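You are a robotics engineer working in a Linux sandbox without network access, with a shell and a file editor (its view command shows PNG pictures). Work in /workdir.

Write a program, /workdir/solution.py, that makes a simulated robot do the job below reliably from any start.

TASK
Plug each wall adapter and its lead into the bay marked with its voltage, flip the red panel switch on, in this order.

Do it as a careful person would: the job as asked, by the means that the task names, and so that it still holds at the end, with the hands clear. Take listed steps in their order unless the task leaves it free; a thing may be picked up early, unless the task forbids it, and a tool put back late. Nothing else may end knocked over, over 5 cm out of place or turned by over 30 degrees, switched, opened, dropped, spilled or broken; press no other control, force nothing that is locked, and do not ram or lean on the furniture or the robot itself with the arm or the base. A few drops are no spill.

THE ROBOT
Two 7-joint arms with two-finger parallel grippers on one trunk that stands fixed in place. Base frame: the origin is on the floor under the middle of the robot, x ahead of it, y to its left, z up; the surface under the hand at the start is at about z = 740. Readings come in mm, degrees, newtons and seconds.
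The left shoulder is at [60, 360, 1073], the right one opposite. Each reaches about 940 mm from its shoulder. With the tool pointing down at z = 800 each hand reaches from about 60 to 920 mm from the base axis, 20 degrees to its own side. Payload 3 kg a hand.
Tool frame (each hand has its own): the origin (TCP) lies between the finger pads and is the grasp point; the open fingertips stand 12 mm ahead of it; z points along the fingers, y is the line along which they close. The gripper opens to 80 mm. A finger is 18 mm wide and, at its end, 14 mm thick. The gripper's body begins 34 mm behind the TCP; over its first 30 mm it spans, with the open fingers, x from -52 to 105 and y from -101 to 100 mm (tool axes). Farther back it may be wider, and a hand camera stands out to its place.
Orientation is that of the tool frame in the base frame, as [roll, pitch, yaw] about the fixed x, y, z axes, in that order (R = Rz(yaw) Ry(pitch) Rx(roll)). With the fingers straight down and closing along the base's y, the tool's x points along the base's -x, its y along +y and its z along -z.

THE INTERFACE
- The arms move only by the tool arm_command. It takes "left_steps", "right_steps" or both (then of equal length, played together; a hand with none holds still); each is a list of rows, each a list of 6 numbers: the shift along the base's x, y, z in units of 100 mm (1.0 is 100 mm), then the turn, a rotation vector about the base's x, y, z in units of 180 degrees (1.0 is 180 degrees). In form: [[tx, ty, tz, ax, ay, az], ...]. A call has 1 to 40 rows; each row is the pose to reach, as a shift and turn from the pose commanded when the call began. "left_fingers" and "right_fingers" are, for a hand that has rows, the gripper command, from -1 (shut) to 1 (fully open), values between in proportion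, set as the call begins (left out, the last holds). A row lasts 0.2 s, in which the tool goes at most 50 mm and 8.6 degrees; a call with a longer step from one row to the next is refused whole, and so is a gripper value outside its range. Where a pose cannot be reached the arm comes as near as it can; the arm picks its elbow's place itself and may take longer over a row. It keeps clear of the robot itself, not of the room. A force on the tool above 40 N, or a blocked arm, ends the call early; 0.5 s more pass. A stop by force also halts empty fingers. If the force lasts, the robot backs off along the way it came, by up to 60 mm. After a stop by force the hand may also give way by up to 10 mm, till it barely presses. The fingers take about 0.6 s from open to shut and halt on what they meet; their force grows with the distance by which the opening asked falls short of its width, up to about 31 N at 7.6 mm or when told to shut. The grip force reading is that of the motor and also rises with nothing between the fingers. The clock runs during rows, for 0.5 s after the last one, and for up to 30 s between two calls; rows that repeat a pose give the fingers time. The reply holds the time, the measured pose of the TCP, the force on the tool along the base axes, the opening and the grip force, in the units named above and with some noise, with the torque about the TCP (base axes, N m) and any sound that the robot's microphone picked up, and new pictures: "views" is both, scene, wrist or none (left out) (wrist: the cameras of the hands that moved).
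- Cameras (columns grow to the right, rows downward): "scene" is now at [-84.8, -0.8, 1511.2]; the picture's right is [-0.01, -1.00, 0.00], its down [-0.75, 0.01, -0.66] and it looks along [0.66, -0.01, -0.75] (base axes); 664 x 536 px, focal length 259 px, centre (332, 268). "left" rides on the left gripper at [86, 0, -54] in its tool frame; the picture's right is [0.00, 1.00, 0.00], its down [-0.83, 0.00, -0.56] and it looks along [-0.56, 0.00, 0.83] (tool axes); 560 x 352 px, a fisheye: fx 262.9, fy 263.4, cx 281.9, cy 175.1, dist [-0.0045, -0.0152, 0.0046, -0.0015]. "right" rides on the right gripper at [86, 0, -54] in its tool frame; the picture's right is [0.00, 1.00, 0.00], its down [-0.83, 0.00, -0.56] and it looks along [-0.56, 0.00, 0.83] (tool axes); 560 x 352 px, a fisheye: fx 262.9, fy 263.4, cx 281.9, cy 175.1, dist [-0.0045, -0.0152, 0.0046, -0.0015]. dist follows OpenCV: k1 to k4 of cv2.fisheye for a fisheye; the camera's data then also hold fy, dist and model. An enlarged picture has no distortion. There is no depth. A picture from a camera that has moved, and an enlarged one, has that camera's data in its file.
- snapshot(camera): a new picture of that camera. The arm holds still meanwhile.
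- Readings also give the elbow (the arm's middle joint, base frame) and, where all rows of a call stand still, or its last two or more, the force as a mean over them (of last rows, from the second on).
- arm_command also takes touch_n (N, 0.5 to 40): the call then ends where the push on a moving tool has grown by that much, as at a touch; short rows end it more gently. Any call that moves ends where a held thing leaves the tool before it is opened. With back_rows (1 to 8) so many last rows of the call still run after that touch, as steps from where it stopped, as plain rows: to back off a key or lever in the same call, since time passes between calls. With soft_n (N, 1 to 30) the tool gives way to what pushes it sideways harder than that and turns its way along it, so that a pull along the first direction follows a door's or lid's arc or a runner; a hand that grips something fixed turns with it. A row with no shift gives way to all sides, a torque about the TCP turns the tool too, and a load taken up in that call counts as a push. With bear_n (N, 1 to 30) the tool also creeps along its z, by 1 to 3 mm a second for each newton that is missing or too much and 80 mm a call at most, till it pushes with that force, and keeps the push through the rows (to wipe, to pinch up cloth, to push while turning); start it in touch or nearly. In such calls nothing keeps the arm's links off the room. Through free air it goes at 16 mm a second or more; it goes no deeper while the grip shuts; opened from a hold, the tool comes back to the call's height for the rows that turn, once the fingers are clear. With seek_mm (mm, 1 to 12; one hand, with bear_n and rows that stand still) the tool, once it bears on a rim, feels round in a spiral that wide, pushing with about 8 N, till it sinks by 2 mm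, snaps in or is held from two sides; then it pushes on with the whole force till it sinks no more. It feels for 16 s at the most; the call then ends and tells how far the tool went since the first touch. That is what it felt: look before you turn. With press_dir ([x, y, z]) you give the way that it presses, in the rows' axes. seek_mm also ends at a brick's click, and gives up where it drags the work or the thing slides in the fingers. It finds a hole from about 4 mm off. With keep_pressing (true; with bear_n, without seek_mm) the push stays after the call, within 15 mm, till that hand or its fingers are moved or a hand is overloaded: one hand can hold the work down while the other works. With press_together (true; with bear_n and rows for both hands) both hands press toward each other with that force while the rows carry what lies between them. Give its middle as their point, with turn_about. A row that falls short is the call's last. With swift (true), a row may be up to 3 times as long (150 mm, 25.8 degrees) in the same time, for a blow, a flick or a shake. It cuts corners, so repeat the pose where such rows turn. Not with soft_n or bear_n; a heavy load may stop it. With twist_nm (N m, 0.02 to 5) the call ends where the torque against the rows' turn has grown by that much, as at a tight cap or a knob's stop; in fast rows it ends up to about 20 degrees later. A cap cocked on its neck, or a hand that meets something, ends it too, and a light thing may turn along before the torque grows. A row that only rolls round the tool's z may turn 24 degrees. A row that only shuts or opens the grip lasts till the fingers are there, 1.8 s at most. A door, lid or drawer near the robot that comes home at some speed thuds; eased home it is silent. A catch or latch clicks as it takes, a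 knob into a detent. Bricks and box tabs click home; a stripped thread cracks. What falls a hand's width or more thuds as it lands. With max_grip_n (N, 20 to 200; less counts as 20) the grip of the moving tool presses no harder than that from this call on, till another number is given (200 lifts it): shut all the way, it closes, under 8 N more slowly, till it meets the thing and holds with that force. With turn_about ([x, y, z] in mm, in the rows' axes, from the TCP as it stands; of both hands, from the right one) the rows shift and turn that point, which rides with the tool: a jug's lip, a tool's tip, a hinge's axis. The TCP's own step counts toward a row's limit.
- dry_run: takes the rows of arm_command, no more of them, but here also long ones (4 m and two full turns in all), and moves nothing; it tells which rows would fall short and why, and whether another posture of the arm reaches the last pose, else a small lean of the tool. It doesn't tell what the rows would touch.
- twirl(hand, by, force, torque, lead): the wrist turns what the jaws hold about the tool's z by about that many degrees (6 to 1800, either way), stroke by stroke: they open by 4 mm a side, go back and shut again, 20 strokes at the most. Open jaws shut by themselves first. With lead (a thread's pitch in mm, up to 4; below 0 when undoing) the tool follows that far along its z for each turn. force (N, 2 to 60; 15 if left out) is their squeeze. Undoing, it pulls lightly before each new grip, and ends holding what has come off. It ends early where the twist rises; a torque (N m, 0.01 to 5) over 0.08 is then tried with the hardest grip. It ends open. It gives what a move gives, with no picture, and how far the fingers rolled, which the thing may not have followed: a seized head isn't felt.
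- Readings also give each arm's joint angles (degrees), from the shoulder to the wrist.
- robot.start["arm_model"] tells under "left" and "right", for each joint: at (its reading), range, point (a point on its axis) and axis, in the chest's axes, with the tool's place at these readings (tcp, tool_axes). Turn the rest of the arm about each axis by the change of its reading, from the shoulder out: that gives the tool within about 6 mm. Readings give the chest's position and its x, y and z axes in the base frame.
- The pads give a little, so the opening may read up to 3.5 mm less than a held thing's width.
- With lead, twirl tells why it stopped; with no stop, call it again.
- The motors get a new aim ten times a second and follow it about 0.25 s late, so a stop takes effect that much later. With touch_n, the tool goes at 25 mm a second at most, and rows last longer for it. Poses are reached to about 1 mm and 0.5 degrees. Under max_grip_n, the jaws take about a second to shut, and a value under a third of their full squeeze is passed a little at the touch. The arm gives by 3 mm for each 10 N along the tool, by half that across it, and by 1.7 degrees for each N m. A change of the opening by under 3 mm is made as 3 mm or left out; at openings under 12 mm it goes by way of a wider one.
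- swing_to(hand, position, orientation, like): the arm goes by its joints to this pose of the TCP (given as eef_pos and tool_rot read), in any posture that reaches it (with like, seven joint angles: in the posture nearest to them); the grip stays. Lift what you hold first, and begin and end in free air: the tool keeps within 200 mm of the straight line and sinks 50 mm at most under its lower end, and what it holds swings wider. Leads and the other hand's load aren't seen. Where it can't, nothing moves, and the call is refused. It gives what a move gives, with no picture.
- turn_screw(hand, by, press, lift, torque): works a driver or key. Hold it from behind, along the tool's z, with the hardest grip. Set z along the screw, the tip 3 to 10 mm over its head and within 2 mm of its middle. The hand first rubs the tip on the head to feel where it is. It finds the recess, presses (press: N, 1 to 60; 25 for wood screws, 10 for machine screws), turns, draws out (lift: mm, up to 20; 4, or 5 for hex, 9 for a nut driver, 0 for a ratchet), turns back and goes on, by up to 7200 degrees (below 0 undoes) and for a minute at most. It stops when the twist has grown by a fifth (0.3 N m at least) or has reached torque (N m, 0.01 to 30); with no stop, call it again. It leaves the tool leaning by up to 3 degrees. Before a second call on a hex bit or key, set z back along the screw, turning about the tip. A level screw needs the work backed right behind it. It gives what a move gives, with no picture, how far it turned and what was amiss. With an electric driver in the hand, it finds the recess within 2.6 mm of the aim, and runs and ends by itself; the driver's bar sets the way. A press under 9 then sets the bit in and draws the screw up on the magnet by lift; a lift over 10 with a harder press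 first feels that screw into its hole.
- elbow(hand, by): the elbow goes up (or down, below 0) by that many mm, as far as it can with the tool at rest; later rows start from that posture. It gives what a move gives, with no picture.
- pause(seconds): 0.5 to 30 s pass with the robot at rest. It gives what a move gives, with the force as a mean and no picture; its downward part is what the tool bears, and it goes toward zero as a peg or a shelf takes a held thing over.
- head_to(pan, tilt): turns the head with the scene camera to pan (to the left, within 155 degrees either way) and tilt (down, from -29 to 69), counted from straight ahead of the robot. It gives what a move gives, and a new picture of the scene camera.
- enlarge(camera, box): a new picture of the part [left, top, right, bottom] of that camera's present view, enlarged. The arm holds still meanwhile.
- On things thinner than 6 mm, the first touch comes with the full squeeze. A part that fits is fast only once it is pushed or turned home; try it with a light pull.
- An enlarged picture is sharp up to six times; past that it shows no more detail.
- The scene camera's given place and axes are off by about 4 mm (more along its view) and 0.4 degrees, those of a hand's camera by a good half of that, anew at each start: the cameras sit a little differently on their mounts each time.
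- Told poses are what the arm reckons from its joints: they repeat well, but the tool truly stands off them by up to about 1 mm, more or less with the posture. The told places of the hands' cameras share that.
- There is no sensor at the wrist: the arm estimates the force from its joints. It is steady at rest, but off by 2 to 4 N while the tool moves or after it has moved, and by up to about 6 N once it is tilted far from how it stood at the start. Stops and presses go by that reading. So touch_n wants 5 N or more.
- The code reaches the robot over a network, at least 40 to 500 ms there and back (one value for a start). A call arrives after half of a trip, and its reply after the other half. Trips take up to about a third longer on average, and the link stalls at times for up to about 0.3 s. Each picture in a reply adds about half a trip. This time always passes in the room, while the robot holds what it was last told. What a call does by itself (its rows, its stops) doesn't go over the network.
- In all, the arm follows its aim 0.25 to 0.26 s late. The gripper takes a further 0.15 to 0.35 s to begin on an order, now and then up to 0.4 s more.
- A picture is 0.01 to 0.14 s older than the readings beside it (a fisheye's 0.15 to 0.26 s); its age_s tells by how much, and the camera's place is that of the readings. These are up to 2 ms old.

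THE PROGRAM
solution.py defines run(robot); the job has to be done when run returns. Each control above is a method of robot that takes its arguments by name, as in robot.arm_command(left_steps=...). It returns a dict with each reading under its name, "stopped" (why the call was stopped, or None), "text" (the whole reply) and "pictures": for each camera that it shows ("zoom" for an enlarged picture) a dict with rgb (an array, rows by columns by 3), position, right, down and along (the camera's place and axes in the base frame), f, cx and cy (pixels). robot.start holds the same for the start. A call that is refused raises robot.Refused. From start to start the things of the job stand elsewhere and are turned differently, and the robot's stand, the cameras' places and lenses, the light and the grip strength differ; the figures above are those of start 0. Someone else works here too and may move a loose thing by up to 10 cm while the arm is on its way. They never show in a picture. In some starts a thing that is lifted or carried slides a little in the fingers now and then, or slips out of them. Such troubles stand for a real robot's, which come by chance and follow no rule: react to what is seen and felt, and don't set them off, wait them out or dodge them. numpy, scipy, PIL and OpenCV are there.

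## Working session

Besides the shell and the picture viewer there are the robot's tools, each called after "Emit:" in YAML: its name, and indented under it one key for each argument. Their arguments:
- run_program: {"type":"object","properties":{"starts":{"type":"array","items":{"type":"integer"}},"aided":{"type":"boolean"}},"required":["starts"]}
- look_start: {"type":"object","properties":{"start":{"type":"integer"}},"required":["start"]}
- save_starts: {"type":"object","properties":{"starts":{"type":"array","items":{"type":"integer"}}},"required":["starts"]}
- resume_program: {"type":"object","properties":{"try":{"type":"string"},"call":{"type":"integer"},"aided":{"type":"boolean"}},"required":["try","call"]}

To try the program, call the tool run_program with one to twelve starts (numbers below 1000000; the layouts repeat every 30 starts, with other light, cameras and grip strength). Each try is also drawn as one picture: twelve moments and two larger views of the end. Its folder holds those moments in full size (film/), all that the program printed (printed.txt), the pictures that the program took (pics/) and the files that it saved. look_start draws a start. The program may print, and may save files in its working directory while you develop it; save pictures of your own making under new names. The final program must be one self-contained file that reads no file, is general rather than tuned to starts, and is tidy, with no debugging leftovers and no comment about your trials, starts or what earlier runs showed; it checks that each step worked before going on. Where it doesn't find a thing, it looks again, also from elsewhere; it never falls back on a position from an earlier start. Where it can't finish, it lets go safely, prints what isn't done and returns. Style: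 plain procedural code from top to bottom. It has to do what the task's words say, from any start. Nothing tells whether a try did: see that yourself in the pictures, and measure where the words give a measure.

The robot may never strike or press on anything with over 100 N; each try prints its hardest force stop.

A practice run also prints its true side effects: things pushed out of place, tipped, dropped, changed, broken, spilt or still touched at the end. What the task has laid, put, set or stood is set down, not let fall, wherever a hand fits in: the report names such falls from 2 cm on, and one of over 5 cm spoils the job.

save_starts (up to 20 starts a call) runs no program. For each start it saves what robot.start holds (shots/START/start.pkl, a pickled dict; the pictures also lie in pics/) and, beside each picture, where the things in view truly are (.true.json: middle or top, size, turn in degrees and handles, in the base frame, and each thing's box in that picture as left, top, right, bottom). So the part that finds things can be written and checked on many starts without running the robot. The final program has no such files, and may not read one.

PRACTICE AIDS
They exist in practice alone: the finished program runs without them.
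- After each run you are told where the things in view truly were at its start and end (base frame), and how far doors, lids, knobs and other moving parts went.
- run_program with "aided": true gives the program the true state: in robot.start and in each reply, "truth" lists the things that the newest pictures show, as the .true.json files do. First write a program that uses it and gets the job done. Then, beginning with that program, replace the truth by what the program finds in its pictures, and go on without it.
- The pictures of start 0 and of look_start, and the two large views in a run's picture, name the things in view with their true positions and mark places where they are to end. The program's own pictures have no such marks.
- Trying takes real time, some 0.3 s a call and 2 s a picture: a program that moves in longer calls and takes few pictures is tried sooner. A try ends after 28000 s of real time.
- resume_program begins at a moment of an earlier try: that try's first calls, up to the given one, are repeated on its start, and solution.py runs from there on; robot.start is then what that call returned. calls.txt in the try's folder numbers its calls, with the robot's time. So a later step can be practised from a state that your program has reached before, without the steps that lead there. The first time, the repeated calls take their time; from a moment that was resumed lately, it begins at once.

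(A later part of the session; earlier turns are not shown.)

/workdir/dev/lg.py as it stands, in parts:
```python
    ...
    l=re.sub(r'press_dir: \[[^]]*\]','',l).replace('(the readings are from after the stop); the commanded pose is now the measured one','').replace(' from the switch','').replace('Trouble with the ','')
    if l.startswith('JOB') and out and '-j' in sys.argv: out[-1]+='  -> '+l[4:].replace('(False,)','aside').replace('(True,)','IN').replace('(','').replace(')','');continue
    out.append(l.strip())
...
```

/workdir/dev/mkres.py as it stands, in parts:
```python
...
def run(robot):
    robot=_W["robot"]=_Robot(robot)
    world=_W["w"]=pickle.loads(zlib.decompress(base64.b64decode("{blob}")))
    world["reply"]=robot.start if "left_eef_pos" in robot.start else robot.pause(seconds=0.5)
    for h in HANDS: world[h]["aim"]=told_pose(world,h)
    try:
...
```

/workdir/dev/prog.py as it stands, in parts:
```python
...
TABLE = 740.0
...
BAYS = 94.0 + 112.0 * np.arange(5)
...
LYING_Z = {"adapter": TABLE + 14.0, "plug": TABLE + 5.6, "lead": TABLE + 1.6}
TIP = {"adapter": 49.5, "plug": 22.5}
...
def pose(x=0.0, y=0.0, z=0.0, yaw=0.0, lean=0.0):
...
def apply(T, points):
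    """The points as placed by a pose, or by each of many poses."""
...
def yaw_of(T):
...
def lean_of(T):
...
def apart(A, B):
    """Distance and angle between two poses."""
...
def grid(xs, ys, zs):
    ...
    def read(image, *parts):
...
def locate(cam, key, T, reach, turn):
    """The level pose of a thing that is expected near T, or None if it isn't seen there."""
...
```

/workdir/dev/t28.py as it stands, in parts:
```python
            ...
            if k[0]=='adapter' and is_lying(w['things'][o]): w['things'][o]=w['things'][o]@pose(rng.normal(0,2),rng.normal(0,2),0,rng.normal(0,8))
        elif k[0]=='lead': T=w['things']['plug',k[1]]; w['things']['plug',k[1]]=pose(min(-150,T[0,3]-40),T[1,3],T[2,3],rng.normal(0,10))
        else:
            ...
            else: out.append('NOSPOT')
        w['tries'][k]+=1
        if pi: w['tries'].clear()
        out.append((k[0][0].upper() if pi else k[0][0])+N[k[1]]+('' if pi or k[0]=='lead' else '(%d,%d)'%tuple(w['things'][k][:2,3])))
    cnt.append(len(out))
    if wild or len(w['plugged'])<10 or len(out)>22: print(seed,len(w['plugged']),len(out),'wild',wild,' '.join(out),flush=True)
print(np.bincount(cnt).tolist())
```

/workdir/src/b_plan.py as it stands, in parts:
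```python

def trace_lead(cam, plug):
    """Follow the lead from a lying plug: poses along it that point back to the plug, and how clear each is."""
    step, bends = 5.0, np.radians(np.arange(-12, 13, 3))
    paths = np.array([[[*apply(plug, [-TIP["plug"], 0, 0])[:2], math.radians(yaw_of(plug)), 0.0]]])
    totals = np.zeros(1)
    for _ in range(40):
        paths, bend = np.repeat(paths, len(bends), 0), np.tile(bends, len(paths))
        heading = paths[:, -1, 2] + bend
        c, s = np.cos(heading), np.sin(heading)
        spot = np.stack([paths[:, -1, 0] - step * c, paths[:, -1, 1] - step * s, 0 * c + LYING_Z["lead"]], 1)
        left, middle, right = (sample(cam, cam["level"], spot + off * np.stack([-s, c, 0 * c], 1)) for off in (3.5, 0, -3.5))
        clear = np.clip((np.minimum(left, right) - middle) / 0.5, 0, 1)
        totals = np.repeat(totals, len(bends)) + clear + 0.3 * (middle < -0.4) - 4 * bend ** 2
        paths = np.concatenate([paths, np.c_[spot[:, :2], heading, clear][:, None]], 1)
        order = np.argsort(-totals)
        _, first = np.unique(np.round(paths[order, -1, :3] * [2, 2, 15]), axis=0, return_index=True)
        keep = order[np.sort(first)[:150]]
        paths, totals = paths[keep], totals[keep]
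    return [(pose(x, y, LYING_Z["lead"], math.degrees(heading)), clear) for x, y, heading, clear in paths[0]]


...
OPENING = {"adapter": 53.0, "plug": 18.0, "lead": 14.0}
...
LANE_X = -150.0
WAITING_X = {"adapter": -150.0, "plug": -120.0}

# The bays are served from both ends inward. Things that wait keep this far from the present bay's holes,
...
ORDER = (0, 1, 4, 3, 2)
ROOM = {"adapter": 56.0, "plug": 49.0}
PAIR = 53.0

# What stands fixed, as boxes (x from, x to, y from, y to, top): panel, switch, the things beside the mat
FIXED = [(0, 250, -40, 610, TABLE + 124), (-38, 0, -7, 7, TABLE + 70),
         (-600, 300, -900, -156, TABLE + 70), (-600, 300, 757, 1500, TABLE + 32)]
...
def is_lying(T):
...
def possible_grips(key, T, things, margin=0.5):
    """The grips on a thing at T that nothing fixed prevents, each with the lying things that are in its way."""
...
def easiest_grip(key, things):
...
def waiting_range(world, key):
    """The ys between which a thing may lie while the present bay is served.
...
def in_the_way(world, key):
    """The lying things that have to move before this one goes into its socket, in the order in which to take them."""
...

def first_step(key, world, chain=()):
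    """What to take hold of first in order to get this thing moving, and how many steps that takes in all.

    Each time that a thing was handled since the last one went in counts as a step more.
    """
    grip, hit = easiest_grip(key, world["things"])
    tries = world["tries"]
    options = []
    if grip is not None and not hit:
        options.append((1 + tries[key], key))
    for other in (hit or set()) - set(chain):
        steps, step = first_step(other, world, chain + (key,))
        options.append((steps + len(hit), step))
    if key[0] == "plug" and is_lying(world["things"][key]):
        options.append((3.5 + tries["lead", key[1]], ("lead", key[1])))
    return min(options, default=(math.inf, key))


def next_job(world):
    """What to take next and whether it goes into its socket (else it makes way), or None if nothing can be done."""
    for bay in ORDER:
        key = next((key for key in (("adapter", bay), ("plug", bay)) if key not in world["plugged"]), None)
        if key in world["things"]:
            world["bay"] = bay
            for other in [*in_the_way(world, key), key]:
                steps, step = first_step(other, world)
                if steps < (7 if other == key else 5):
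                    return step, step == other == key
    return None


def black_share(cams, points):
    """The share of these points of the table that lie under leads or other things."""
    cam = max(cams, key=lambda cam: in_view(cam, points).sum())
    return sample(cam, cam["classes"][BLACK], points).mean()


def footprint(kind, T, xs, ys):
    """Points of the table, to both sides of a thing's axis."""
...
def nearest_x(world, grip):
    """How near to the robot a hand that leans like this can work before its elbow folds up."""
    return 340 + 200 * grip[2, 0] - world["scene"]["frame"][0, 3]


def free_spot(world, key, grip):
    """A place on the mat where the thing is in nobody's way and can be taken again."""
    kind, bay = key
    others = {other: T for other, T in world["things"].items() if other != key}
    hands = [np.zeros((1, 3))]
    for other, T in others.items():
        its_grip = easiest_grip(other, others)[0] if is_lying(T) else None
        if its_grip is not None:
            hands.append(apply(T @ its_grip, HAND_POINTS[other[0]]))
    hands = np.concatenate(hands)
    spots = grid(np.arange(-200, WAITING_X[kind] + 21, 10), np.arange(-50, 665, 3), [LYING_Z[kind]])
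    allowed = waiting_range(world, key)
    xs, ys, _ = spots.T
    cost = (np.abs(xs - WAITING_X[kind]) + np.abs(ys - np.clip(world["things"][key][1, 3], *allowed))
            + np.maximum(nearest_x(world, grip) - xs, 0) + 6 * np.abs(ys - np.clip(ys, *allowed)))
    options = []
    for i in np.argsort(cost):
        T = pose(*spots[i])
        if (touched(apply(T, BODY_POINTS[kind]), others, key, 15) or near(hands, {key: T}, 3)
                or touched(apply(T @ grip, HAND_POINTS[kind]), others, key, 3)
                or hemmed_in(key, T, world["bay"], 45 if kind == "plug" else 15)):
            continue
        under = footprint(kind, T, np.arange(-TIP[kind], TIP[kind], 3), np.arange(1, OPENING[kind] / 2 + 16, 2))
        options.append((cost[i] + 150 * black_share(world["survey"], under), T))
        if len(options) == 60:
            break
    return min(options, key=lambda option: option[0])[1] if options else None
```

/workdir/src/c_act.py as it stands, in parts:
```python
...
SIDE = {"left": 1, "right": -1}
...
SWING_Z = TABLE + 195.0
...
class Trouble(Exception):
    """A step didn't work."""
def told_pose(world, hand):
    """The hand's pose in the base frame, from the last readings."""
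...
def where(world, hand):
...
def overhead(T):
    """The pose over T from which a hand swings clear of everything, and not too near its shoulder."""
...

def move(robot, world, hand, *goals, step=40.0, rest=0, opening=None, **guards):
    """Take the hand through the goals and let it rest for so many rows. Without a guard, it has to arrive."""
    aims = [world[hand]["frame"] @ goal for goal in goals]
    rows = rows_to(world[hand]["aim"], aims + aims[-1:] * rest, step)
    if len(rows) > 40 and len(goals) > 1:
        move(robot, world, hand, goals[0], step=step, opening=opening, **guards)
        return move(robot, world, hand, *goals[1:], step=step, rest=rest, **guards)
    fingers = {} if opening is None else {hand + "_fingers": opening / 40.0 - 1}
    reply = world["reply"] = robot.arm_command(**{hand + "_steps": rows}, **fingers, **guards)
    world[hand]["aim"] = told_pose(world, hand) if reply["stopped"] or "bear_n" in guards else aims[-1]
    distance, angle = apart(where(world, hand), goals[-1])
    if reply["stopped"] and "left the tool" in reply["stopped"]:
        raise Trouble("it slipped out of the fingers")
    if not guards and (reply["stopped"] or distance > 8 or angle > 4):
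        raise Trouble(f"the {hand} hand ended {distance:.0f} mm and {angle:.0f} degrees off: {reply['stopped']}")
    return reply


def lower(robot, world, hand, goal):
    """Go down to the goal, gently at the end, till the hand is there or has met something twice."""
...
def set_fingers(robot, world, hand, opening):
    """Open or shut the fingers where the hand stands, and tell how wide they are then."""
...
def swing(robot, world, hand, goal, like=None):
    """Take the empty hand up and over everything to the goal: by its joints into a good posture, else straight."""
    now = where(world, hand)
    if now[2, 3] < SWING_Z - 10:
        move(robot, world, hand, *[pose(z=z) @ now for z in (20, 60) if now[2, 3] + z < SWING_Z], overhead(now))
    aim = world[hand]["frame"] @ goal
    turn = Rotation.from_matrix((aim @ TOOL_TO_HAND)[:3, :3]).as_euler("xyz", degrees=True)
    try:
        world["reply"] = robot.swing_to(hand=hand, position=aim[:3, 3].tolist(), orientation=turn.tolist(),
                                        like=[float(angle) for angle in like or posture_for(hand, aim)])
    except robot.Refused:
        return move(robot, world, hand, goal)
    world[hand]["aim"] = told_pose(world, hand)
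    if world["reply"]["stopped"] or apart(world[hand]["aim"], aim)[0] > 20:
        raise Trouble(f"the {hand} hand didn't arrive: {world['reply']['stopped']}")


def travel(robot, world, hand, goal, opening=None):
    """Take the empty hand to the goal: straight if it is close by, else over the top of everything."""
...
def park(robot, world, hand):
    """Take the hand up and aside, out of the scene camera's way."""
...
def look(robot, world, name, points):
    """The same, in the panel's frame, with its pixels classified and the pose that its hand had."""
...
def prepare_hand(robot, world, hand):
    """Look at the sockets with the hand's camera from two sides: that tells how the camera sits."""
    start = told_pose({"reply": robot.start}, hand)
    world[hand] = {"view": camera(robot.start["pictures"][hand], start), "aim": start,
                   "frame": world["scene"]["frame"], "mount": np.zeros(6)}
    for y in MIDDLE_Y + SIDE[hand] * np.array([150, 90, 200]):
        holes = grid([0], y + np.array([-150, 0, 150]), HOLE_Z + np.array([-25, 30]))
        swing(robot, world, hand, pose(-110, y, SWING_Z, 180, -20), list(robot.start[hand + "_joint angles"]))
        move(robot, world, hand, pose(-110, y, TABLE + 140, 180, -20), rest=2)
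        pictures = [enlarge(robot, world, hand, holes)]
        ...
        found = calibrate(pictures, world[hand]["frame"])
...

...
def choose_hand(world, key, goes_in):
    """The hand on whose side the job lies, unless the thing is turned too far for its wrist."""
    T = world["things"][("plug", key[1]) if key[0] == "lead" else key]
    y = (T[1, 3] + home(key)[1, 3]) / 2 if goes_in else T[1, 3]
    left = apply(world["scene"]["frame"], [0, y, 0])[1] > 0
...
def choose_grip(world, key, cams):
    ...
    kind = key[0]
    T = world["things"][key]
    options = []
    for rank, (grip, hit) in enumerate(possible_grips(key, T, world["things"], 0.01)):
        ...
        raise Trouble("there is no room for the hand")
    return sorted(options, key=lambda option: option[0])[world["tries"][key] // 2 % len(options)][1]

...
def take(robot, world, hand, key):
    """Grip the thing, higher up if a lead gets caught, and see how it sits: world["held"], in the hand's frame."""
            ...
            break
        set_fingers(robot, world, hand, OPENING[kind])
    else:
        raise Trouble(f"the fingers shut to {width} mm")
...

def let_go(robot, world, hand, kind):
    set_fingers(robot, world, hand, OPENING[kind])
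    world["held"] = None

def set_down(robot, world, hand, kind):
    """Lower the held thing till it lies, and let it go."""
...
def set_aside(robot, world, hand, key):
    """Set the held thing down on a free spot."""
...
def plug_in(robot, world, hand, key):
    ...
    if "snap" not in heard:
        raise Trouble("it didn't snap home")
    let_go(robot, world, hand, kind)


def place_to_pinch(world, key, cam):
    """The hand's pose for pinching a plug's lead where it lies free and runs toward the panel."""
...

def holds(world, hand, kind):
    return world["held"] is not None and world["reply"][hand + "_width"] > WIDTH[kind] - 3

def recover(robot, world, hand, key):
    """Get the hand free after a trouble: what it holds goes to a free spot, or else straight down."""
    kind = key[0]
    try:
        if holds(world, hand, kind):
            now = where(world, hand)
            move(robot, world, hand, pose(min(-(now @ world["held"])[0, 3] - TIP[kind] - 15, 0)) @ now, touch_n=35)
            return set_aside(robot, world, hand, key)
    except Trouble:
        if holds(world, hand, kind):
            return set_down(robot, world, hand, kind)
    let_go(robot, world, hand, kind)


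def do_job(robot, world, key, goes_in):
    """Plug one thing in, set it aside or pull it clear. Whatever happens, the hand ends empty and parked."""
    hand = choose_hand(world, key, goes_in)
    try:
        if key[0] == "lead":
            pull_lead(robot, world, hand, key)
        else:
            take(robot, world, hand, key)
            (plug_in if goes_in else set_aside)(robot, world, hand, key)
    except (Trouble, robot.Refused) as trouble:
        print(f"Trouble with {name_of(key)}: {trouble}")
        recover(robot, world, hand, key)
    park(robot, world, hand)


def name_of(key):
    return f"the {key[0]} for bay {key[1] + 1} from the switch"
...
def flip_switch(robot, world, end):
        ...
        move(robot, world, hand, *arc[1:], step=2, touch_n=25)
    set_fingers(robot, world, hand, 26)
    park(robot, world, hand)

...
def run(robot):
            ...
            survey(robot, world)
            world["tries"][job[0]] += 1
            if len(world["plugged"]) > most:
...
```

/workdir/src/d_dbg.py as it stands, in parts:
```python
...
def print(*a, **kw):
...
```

View /workdir/dev/m.png

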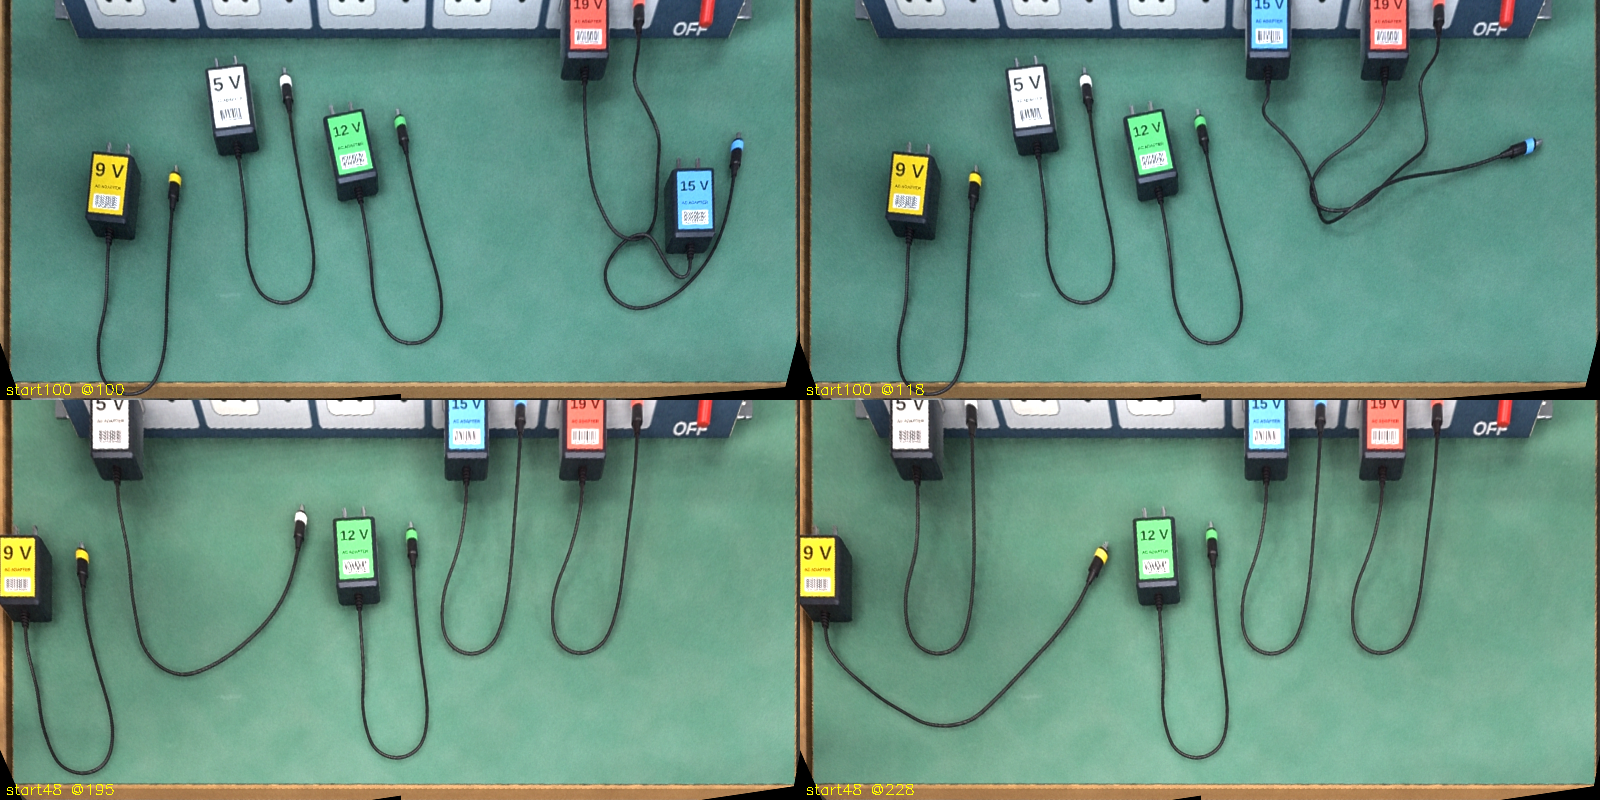

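View /workdir/runs/017_start48/film.png

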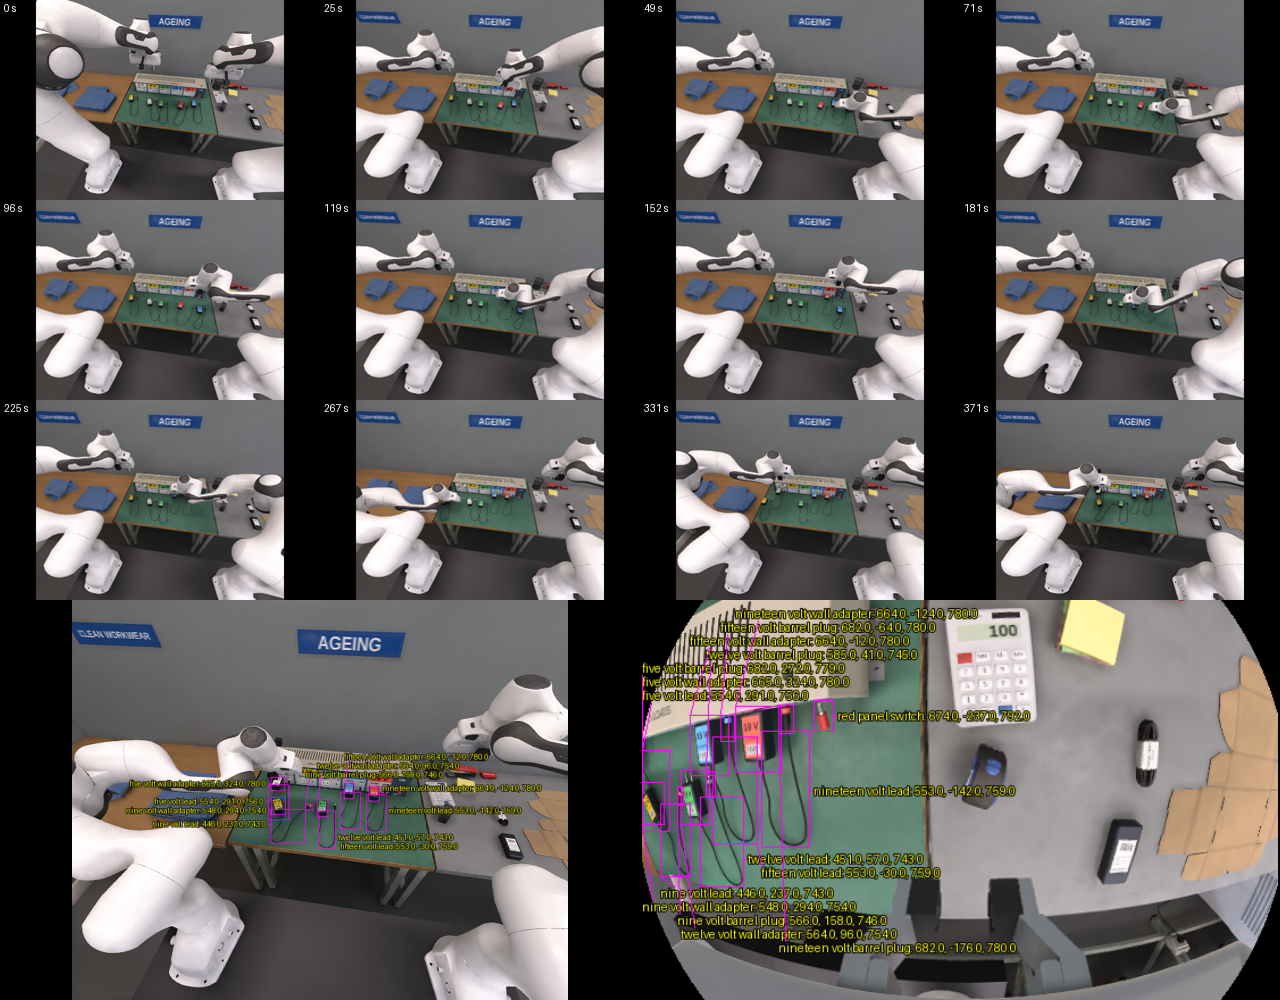

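```bash
cd /workdir && for r in runs/017_*; do python3 dev/lg.py $(basename $r) -j | grep -E "A15\*|A9\*|A19\*" | grep -o -E "P(15|9|19)\([^)]*\)" | head -3 | tr '\n' ' '; echo; done; n=$(grep -B12 "snap home" runs/017_start38/log.txt | grep -o -E "^ +[0-9]+ " | head -1); python3 dev/lg.py 017_start38 $((n-6)) $((n+22)) | cut -c1-200;  python3 dev/lg.py 017_start35 -j | head -12; grep -c REFUSED runs/017_*/log.txt | tr '\n' ' '; grep -h HOLD\ P runs/017_*/log.txt | grep -o -E " l-?[0-9.]+ r[^)]*\) grip" | cut -d' ' -f2 | tr -d l | sort -n | tr '\n' ' '
```

```text
P15(-114 -34 -68) 
P19(-128 55 -24) P15(-122 -52 -52) 
P15(-122 -51 -55) 
P15(-123 -51 -54) 
P15(-124 -50 -57) 
P15(-119 -48 -51) 
P15(-123 -49 -53) 
P19(-130 60 -21) P15(-123 -50 -51) 
P19(-128 57 -14) P15(-122 -52 -54) 
P15(-121 -51 -53) 
P15(-119 -49 -51) 
P15(-124 -48 -55) 
272 t498 arm l (-105.1 277.8 789.6 y11.4 l24.7 r0.3) F [-0.3 0.5 -0.4] w 17.9 off [-0.7 -0.4 -0.2] 0.4
273 t501 arm l (-104.8 277.9 755.9 y11.5 l24.7 r0.3) F [1.0 2.9 -0.3] w 17.9 {touch_n: 9} off [-0.4 -0.3 0.1] 0.4
274 t502 arm l (-104.7 277.9 756.1 y11.5 l24.7 r0.3) F [0.7 3.5 0.8] w 9.9 {f}
275 enlarge
TAKEN P12 (-99.1 279.4 745.6 y11.6 l-0.0 r0.0) grip (-6.9 0.4 10.2 y-0.1 l24.6 r0.3) was (-98.9 279.3 745.6 y11.7 l-0.0 r0.0)
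276 t506 arm l (-79.9 285.2 793.0 y-0.2 l24.5 r0.2) F [-1.0 0.4 -0.9] w 9.7 off [-0.4 -0.2 -0.1] 0.2
277 enlarge
HOLD P12 (-73.3 285.9 782.9 y-0.1 l0.4 r-0.1) grip (-7.9 0.4 10.4 y-0.1 l24.0 r0.3)
278 t509 arm l (-35.5 285.7 790.7 y-0.3 l23.8 r0.4) F [-1.6 1.1 -0.8] w 9.7 off [-0.1 0.3 0.3] 0.3
279 t511 arm l (-25.2 285.2 790.8 y-0.3 l23.7 r0.4) F [-3.6 3.0 0.4] w 9.7 {touch_n: 11} off [-1.8 -0.2 0.4] 0.3
280 t513 arm l (-21.3 284.9 791.0 y-0.5 l23.2 r0.4) F [-13.6 4.4 0.9] w 9.7 {touch_n: 38} off [-5. -0.3 0.2] 0.5
281 t514 arm l (-20.9 285.0 788.9 y-0.7 l28.1 r0.4) F [-9.9 3.0 2.9] w 9.7 {touch_n: 38} off [-3.7 -0.2 -0.4] 0.7
282 t516 arm l (-18.2 284.9 792.7 y-0.6 l19.6 r0.5) F [-5.8 4.9 1.7] w 9.7 {touch_n: 38} off [-2.6 -0.3 0.8] 0.3
283 t517 arm l (-18.3 284.9 792.6 y-0.6 l19.7 r0.5) F [-0.2 3.0 -1.6] w 9.7 {touch_n: 38} off [-0.1 -0. -0.1] 0.1
!! plug for bay 3: it didnt snap home
284 t519 arm l (-44.6 285.9 792.2 y-0.7 l19.3 r0.9) F [2.0 1.6 0.5] w 9.7 {touch_n: 35} off [-0. 1. -0.4] 0.6
SPOT (-130.0 283.0 745.6 y0.0 l-0.0 r0.0)
285 t521 arm l (-137.7 283.6 792.5 y-0.4 l23.9 r0.5) F [1.6 1.2 0.1] w 9.7 off [0.2 0.2 0.3] 0.3
286 t524 arm l (-137.7 283.3 757.2 y-0.5 l23.9 r0.5) F [-0.6 0.0 3.6] w 9.7 {touch_n: 9} off [ 0. -0.3 0.4] 0.1
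287 t525 arm l (-137.9 283.6 756.5 y-0.5 l23.9 r0.5) F [-0.4 1.4 1.3] w 17.7 {f}
288 t527 arm l (-110.1 284.5 935.0 y-0.7 l23.7 r0.8) F [-0.6 0.9 1.1] w 17.7 off [-0.1 0.9 0. ] 0.3
289 t530 swi l (25.9 637.0 1040.2 y0.0 l15.1 r0.1) F [0.2 1.6 -1.8] w 17.7
SV@291 P12(-133 283 2)
JOB (P12 (True,)) for 12
292 t535 swi l (-110.1 283.3 935.1 y1.7 l24.9 r-0.2) F [0.5 2.2 0.6] w 17.7
293 t537 arm l (-138.5 284.2 817.8 y1.7 l24.9 r-0.2) F [-1.5 2.6 0.9] w 17.7 {f} off [-0.4 1. 0. ] 0.2
294 enlarge
295 t539 arm l (-135.4 282.7 789.7 y3.9 l24.9 r0.2) F [-1.9 -0.1 1.1] w 17.7 off [ 0.8 -0.3 -0.1] 0.2
296 t542 arm l (-135.5 283.8 756.0 y3.9 l24.9 r0.2) F [-0.5 3.0 0.0] w 17.7 {touch_n: 9} off [0.7 0.8 0.2] 0.2
297 t544 arm l (-135.5 283.9 756.3 y3.9 l24.9 r0.2) F [0.0 2.7 0.5] w 9.9 {f}
298 enlarge
TAKEN P12 (-131.5 284.7 745.6 y4.0 l-0.0 r0.0) grip (-5.3 0.1 10.5 y-0.1 l24.8 r0.2) was (-130.7 283.4 745.6 y4.0 l-0.0 r0.0)
299 t547 arm l (-78.1 284.3 793.1 y-0.1 l24.7 r0.5) F [1.1 1.8 -1.4] w 9.9 off [-0.3 -0.8 -0.2] 0.3
300 enlarge
HOLD P12 (-74.1 285.1 782.4 y0.1 l-0.4 r0.2) grip (-5.3 0.2 10.4 y-0.1 l25.0 r0.2)
SV@22 A19(-80 223 20) A15(-124 76 -6) A12(-87 342 2) A9(-115 536 -14) A5(-210 438 26) P19(-43 177 20) P15(-113 19 -6) P12(-66 286 3) P9(-109 476 -13) P5(-169 395 26)  -> P15 aside for 19
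SV@36 P15(-117 -51 -4)  -> A15 aside for 19
SV@50 A15(-148 8 -0) P15(-118 -52 -13)  -> A19 aside for 19
SV@64 A19(-149 222 1)  -> P19 aside for 19
SV@78 P19(-168 61 -1)  -> A19 IN for 19
SV@96 A19*(-30 0 -0)  -> P19 IN for 19
!! plug for bay 1: it doesnt show between the fingers
SV@108  -> P19 IN for 19
SV@126 P19*(-11 0 -0)  -> P12 aside for 15
SV@140 P12(-128 276 11)  -> A15 IN for 15
SV@158 A15*(-30 0 -0) P15(-122 -51 -55)  -> P15 IN for 15
SV@176 P15*(-8 0 -0)  -> A9 aside for 5
runs/017_start100/log.txt:0 runs/017_start34/log.txt:0 runs/017_start35/log.txt:0 runs/017_start38/log.txt:0 runs/017_start45/log.txt:0 runs/017_start46/log.txt:0 runs/017_start48/log.txt:0 runs/017_start49/log.txt:0 runs/017_start60/log.txt:0 runs/017_start62/log.txt:0 runs/017_start71/log.txt:0 runs/017_start73/log.txt:0 -9.5 -1.6 -1.3 -1.2 -1.0 -1.0 -1.0 -1.0 -1.0 -0.9 -0.9 -0.9 -0.8 -0.7 -0.6 -0.6 -0.6 -0.5 -0.4 -0.4 -0.3 -0.3 -0.3 -0.2 -0.2 -0.2 -0.2 -0.2 -0.2 -0.2 -0.1 -0.1 -0.1 -0.1 -0.0 -0.0 0.0 0.1 0.1 0.2 0.2 0.2 0.2 0.2 0.3 0.3 0.3 0.3 0.4 0.4 0.5 0.7 0.8 0.9 1.0 1.2 4.9 
```

```bash
cd /workdir && cat > dev/sub.py <<'E'
def sub(p,pairs):
    s=open(p).read()
    for a,b in pairs:
        if isinstance(a,tuple): a=s[s.index(a[0]):s.index(a[1],s.index(a[0]))]
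        assert s.count(a)==1,(p,a,s.count(a))
        s=s.replace(a,b)
    open(p,'w').write(s)
E
python3 - <<'E'
import sys; sys.path.insert(0,'dev')
from sub import sub
sub('src/b_plan.py',[
('''def trace_lead(cam, plug):
    """Follow the lead from a lying plug: poses along it that point back to the plug, and how clear each is."""
    step, bends = 5.0, np.radians(np.arange(-12, 13, 3))
    paths = np.array([[[*apply(plug, [-TIP["plug"], 0, 0])[:2], math.radians(yaw_of(plug)), 0.0]]])
''','''def trace_lead(cam, tail):
    """Follow a lead from a thing's tail: poses along it that point back, how far along and how clear each is."""
    step, bends = 5.0, np.radians(np.arange(-12, 13, 3))
    paths = np.array([[[*tail[:2, 3], math.radians(yaw_of(tail)), 0.0]]])
'''),
('''    return [(pose(x, y, LYING_Z["lead"], math.degrees(heading)), clear) for x, y, heading, clear in paths[0]]
''','''    return [(pose(x, y, LYING_Z["lead"], math.degrees(heading)), i * step, clear)
            for i, (x, y, heading, clear) in enumerate(paths[0])]
'''),
('''WAITING_X = {"adapter": -150.0, "plug": -120.0}
''',''),
(('def first_step(','def black_share'),'''def first_step(key, world, chain=()):
    """How many steps it takes to get this thing moving, and the first one: a thing, to "take" or to "pull".

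    Each time that a step was tried since the last thing went in counts as a step more.
    """
    grip, hit = easiest_grip(key, world["things"])
    options = []
    if grip is not None and not hit:
        options.append((1 + world["tries"][key, "take"], key, "take"))
    for other in (hit or set()) - set(chain):
        steps, first, how = first_step(other, world, chain + (key,))
        options.append((steps + len(hit), first, how))
    if is_lying(world["things"][key]):
        options.append((3.5 + world["tries"][key, "pull"], key, "pull"))
    return min(options, default=(math.inf, key, "take"))


def next_job(world):
    """The thing to handle next, how, and whether it goes into its socket (else it makes way). None if there is none."""
    for bay in ORDER:
        key = next((key for key in (("adapter", bay), ("plug", bay)) if key not in world["plugged"]), None)
        if key in world["things"]:
            world["bay"] = bay
            for other in [*in_the_way(world, key), key]:
                steps, first, how = first_step(other, world)
                if steps < (7 if other == key else 5):
                    return first, how, how == "take" and first == other == key
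    return None


'''),
(('    spots = grid(np.arange(-200, WAITING_X','    options = []\n    for i in np.argsort(cost)'),'''    spots = grid(LANE_X + np.arange(-50, 31, 10), np.arange(-50, 665, 3), [LYING_Z[kind]])
    allowed = waiting_range(world, key)
    xs, ys, _ = spots.T
    # A plug that is pushed far back folds its lead, but one that waits far from its bay needs room to swing round
    wanted_x = LANE_X + 30 * (kind == "plug") * (np.abs(ys - BAYS[bay]) < 100)
    cost = (np.abs(xs - wanted_x) + np.maximum(nearest_x(world, grip) - xs, 0)
            + np.abs(ys - np.clip(world["things"][key][1, 3], *allowed)) + 6 * np.abs(ys - np.clip(ys, *allowed)))
'''),
])
sub('src/c_act.py',[
('''def move(robot, world, hand, *goals, step=40.0, rest=0, opening=None, **guards):
    """Take the hand through the goals and let it rest for so many rows. Without a guard, it has to arrive."""''',
'''def move(robot, world, hand, *goals, step=40.0, rest=0, opening=None, slack=8.0, **guards):
    """Take the hand through the goals and rest for so many rows. Without a guard, it has to arrive within the slack."""'''),
('''distance > 8 or angle > 4''','''distance > slack or angle > slack / 2'''),
('''        move(robot, world, hand, *[pose(z=z) @ now for z in (20, 60) if now[2, 3] + z < SWING_Z], overhead(now))
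''','''        straight_up = [pose(z=z) @ now for z in (20, 60) if now[2, 3] + z < SWING_Z]
        move(robot, world, hand, *straight_up, overhead(now), slack=30)
        world[hand]["aim"] = told_pose(world, hand)
'''),
('''        return move(robot, world, hand, goal)
''','''        return move(robot, world, hand, goal, slack=30)
'''),
('''apart(world[hand]["aim"], aim)[0] > 20''','''apart(world[hand]["aim"], aim)[0] > 30'''),
('''    T = world["things"][("plug", key[1]) if key[0] == "lead" else key]
''','''    T = world["things"][key]
'''),
('''world["tries"][key] // 2''','''world["tries"][key, "take"] // 2'''),
(('def place_to_pinch','def holds('),'''def place_to_pinch(world, hand, key, cam):
    """The hand's pose for pinching a thing's lead where it lies free on the mat, and how far along the lead that is."""
    options = []
    for T, along, clear in trace_lead(cam, world["things"][key] @ pose(-TIP[key[0]])):
        grip = next((grip for grip, hit in possible_grips(("lead", key[1]), T, world["things"], 3) if not hit), None)
        if grip is None or clear < 0.5 or (key[0] == "adapter" and along < 40):
            continue
        if T[0, 3] > nearest_x(world, grip) + 30 and -60 < SIDE[hand] * yaw_of(T) < 110:
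            crowd = black_share([cam], footprint("lead", T, np.arange(-12, 13), np.arange(4, 23)))
            options.append((0.2 * along + 500 * crowd + 30 * grip[2, 0], T @ grip, along))
    if not options:
        raise Trouble("no free stretch of its lead shows")
    return sorted(options, key=lambda option: option[0])[3 * world["tries"][key, "pull"] % len(options)][1:]


def pull_lead(robot, world, hand, key):
    """Draw a thing that the hand can't get at away from the panel by its lead, and straighten it."""
    T = world["things"][key]
    tail = T @ pose(-TIP[key[0]])
    travel(robot, world, hand, pose(min(tail[0, 3] + 10, -50), tail[1, 3], TABLE + 155, 0, 10), opening=80)
    cam = look(robot, world, hand, apply(T, grid([-220, TIP[key[0]]], [-90, 90], [0])))
    found = locate(cam, key, T, 12, 20)
    world["things"][key] = T if found is None else found
    goal, along = place_to_pinch(world, hand, key, cam)
    travel(robot, world, hand, pose(z=34) @ goal, opening=OPENING["lead"])
    lower(robot, world, hand, goal)
    width = set_fingers(robot, world, hand, 0)
    if not 0.7 < width < 5:
        raise Trouble(f"the fingers shut to {width} mm on its lead")
    x, y, z = goal[:3, 3]
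    back = max(min(LANE_X - TIP[key[0]] - along, x - 40), nearest_x(world, goal))
    move(robot, world, hand, pose(z=4) @ goal, pose(back, y, z + 4, 0, lean_of(goal)), touch_n=12)
    let_go(robot, world, hand, "lead")


'''),
(('def recover(','def name_of'),'''def recover(robot, world, hand, key):
    """Get the hand free after a trouble: what it holds goes to a free spot, or else straight down."""
    kind = key[0]
    try:
        if holds(world, hand, kind):
            now = where(world, hand)
            move(robot, world, hand, pose(min(-(now @ world["held"])[0, 3] - TIP[kind] - 15, 0)) @ now, touch_n=35)
            return set_aside(robot, world, hand, key)
    except Trouble:
        if holds(world, hand, kind):
            return set_down(robot, world, hand, kind)
    let_go(robot, world, hand, kind)


def do_job(robot, world, key, how, goes_in):
    """Plug one thing in, set it aside or pull it clear. Whatever happens, the hand ends empty and parked."""
    hand = choose_hand(world, key, goes_in)
    try:
        if how == "pull":
            pull_lead(robot, world, hand, key)
        else:
            take(robot, world, hand, key)
            (plug_in if goes_in else set_aside)(robot, world, hand, key)
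    except (Trouble, robot.Refused) as trouble:
        print(f"Trouble with {name_of(key)}: {trouble}")
        recover(robot, world, hand, key if how == "take" else ("lead", key[1]))
    park(robot, world, hand)


'''),
('''world["tries"][job[0]] += 1''','''world["tries"][job[:2]] += 1'''),
])
sub('src/b_plan.py',[('''    """How near to the robot a hand that leans like this can work before its elbow folds up."""
    return 340 + 200 * grip[2, 0] - world["scene"]["frame"][0, 3]
''','''    """How near to the robot a hand that leans like this can work: on the mat, and before its elbow folds up."""
    return max(340 + 200 * grip[2, 0] - world["scene"]["frame"][0, 3], -280)
''')])
sub('dev/t28.py',[("k,pi=j","k,how,pi=j"),("elif k[0]=='lead': T=w['things']['plug',k[1]]; w['things']['plug',k[1]]=","elif how=='pull': T=w['things'][k]; w['things'][k]="),("w['tries'][k]+=1","w['tries'][k,how]+=1"),("('' if pi or k[0]=='lead' else","('' if pi else 'PULL' if how=='pull' else"),("or len(out)>22","or len(out)>22 or any(o[0]=='a' and 'PULL' in o for o in out)")])
sub('dev/lg.py',[(".replace('(False,)','aside').replace('(True,)','IN')",".replace('(take False)','aside').replace('(take True)','IN').replace('(pull False)','PULL')")])
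E
./mk.sh; cd dev; (python3 t28.py 0 60 > /tmp/a.txt &  python3 t28.py 100 160 > /tmp/b.txt; wait); cat /tmp/a.txt /tmp/b.txt | cut -c1-400
```

```text
12 10 17 wild 0 p15(-150,-48) a15(-150,4) p19(-130,58) a19PULL A19 P19 A15 P15 a9(-150,664) p9(-170,607) A5 P5 p9(-130,396) A9 P9 A12 P12
[0, 0, 0, 0, 0, 0, 0, 0, 0, 0, 0, 0, 0, 0, 0, 0, 17, 21, 14, 5, 3]
111 10 18 wild 0 p15(-150,-51) a15(-150,7) p19(-132,69) p19(-130,65) a19PULL A19 P19 A15 P15 a9(-150,664) p9(-150,611) A5 P5 p9(-130,394) A9 P9 A12 P12
138 10 17 wild 0 p15(-150,-52) a15(-120,4) p19(-130,63) a19PULL A19 P19 A15 P15 a9(-150,664) p9(-150,607) A5 P5 p9(-130,397) A9 P9 A12 P12
140 10 18 wild 0 p15(-152,-44) a15(-190,4) p19(-130,62) a19PULL A19 P19 A15 p15PULL P15 a9(-150,664) p9(-171,606) A5 P5 p9(-130,396) A9 P9 A12 P12
149 10 18 wild 0 p15(-150,-47) a15(-150,4) p19(-130,63) a19PULL A19 P19 A15 p15PULL P15 a9(-150,664) p9(-170,607) A5 P5 p9(-130,398) A9 P9 A12 P12
[0, 0, 0, 0, 0, 0, 0, 0, 0, 0, 0, 0, 0, 0, 0, 0, 13, 18, 17, 9, 2, 1]
```

```bash
cd /workdir && python3 - <<'E'
import sys; sys.path.insert(0,'dev')
from sub import sub
sub('src/b_plan.py',[('''options.append((3.5 + world["tries"][key, "pull"], key, "pull"))''','''options.append((PULL_STEPS[key[0]] + world["tries"][key, "pull"], key, "pull"))'''),
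('''PAIR = 53.0
''','''PAIR = 53.0
# Drawing a thing by its lead is a last resort: it counts as so many steps
PULL_STEPS = {"adapter": 4.5, "plug": 3.5}
''')])
sub('src/c_act.py',[
('''    fingers = {} if opening is None else {hand + "_fingers": opening / 40.0 - 1}
''','''    fingers = {}
    if opening is not None:
        world[hand]["opening"] = opening
        fingers[hand + "_fingers"] = opening / 40.0 - 1
'''),
('''def let_go(robot, world, hand, kind):
    set_fingers(robot, world, hand, OPENING[kind])
''','''def let_go(robot, world, hand):
    """Open the fingers as wide as they came."""
    set_fingers(robot, world, hand, world[hand]["opening"])
'''),
('''@ now)
    let_go(robot, world, hand, kind)
''','''@ now)
    let_go(robot, world, hand)
'''),
('''snap home")
    let_go(robot, world, hand, kind)
''','''snap home")
    let_go(robot, world, hand)
'''),
('''let_go(robot, world, hand, "lead")''','''let_go(robot, world, hand)'''),
('''            return set_down(robot, world, hand, kind)
    let_go(robot, world, hand, kind)
''','''            return set_down(robot, world, hand, kind)
    let_go(robot, world, hand)
'''),
('''key if how == "take" else ("lead", key[1]))''','key)'),
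('''        set_fingers(robot, world, hand, OPENING[kind])
    else:''','''        let_go(robot, world, hand)
    else:'''),
('''    set_fingers(robot, world, hand, 26)
''','''    let_go(robot, world, hand)
'''),
('''start), "aim": start,
''','''start), "aim": start, "opening": 80,
'''),
])
sub('dev/mkres.py',[('''world[h]["aim"]=told_pose(world,h)''','''world[h]["aim"]=told_pose(world,h); world[h].setdefault("opening",80)''')])
E
python3 dev/mkres.py 017_start100 118 'world["tries"].clear()
survey(robot,world)
for job in ((("plug",1),"pull",False),(("plug",1),"take",True),(("adapter",4),"pull",False),(("plug",4),"pull",False)):
    do_job(robot,world,*job)
    survey(robot,world)'
```

```text
(no output)
```

Emit:
resume_program:
  try: "017_start100"
  call: 116

```text
start 100: the program ran to its end; ended at 306 s after 62 calls; force stops 0; side effects: none; picture: runs/018_start100/film.png
truly, at the start (base frame, mm): five volt lead middle [504.0, 124.0, 743.0]; five volt wall adapter middle [614.0, 171.0, 754.0], turned -83.0 degrees; five volt barrel plug middle [639.0, 117.0, 745.0], turned -83.0 degrees; nine volt lead middle [411.0, 268.0, 743.0]; nine volt wall adapter middle [528.0, 288.0, 754.0], turned -96.0 degrees; nine volt barrel plug middle [540.0, 230.0, 745.0], turned -96.0 degrees; twelve volt lead middle [463.0, -2.0, 743.0]; twelve volt wall adapter middle [569.0, 53.0, 754.0], turned -78.0 degrees; twelve volt barrel plug middle [597.0, 2.0, 745.0], turned -78.0 degrees; fifteen volt lead middle [478.0, -251.0, 743.0]; fifteen volt wall adapter middle [592.0, -218.0, 754.0], turned -89.0 degrees; fifteen volt barrel plug middle [611.0, -274.0, 745.0], turned -89.0 degrees; nineteen volt lead middle [509.0, -193.0, 744.0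]; nineteen volt wall adapter middle [579.0, -97.0, 754.0], turned -52.0 degrees; nineteen volt barrel plug middle [628.0, -131.0, 745.0], turned -52.0 degrees; red panel switch middle [674.0, -287.0, 792.0], turned to -25.0 degrees (shut -25.0, open 25.0)
truly, at the end (base frame, mm): five volt lead middle [423.0, 120.0, 743.0]; five volt wall adapter middle [543.0, 166.0, 754.0], turned -86.0 degrees; five volt barrel plug middle [548.0, 111.0, 746.0], turned -89.0 degrees; nine volt lead middle [411.0, 268.0, 743.0]; nine volt wall adapter middle [528.0, 288.0, 754.0], turned -96.0 degrees; nine volt barrel plug middle [540.0, 230.0, 745.0], turned -96.0 degrees; twelve volt lead middle [463.0, -2.0, 743.0]; twelve volt wall adapter middle [569.0, 53.0, 754.0], turned -78.0 degrees; twelve volt barrel plug middle [597.0, 2.0, 745.0], turned -78.0 degrees; fifteen volt lead middle [564.0, -105.0, 775.0]; fifteen volt wall adapter middle [664.0, -62.0, 780.0], turned -90.0 degrees; fifteen volt barrel plug middle [682.0, -114.0, 781.0], turned -91.0 degrees; nineteen volt lead middle [572.0, -172.0, 757.0]; nineteen volt wall adapter middle [664.0, -174.0, 780.0], turned -90.0 degrees; nineteen volt barrel plug middle [682.0, -226.0, 780.0], turned -90.0 degrees; red panel switch middle [674.0, -287.0, 792.0], turned to -25.0 degrees (shut -25.0, open 25.0)
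truly, parts that move: red panel switch turns from -25 (shut) to 25 (open) degrees: -25 at the start, -25 to -25 on the way, -25 at the end
```

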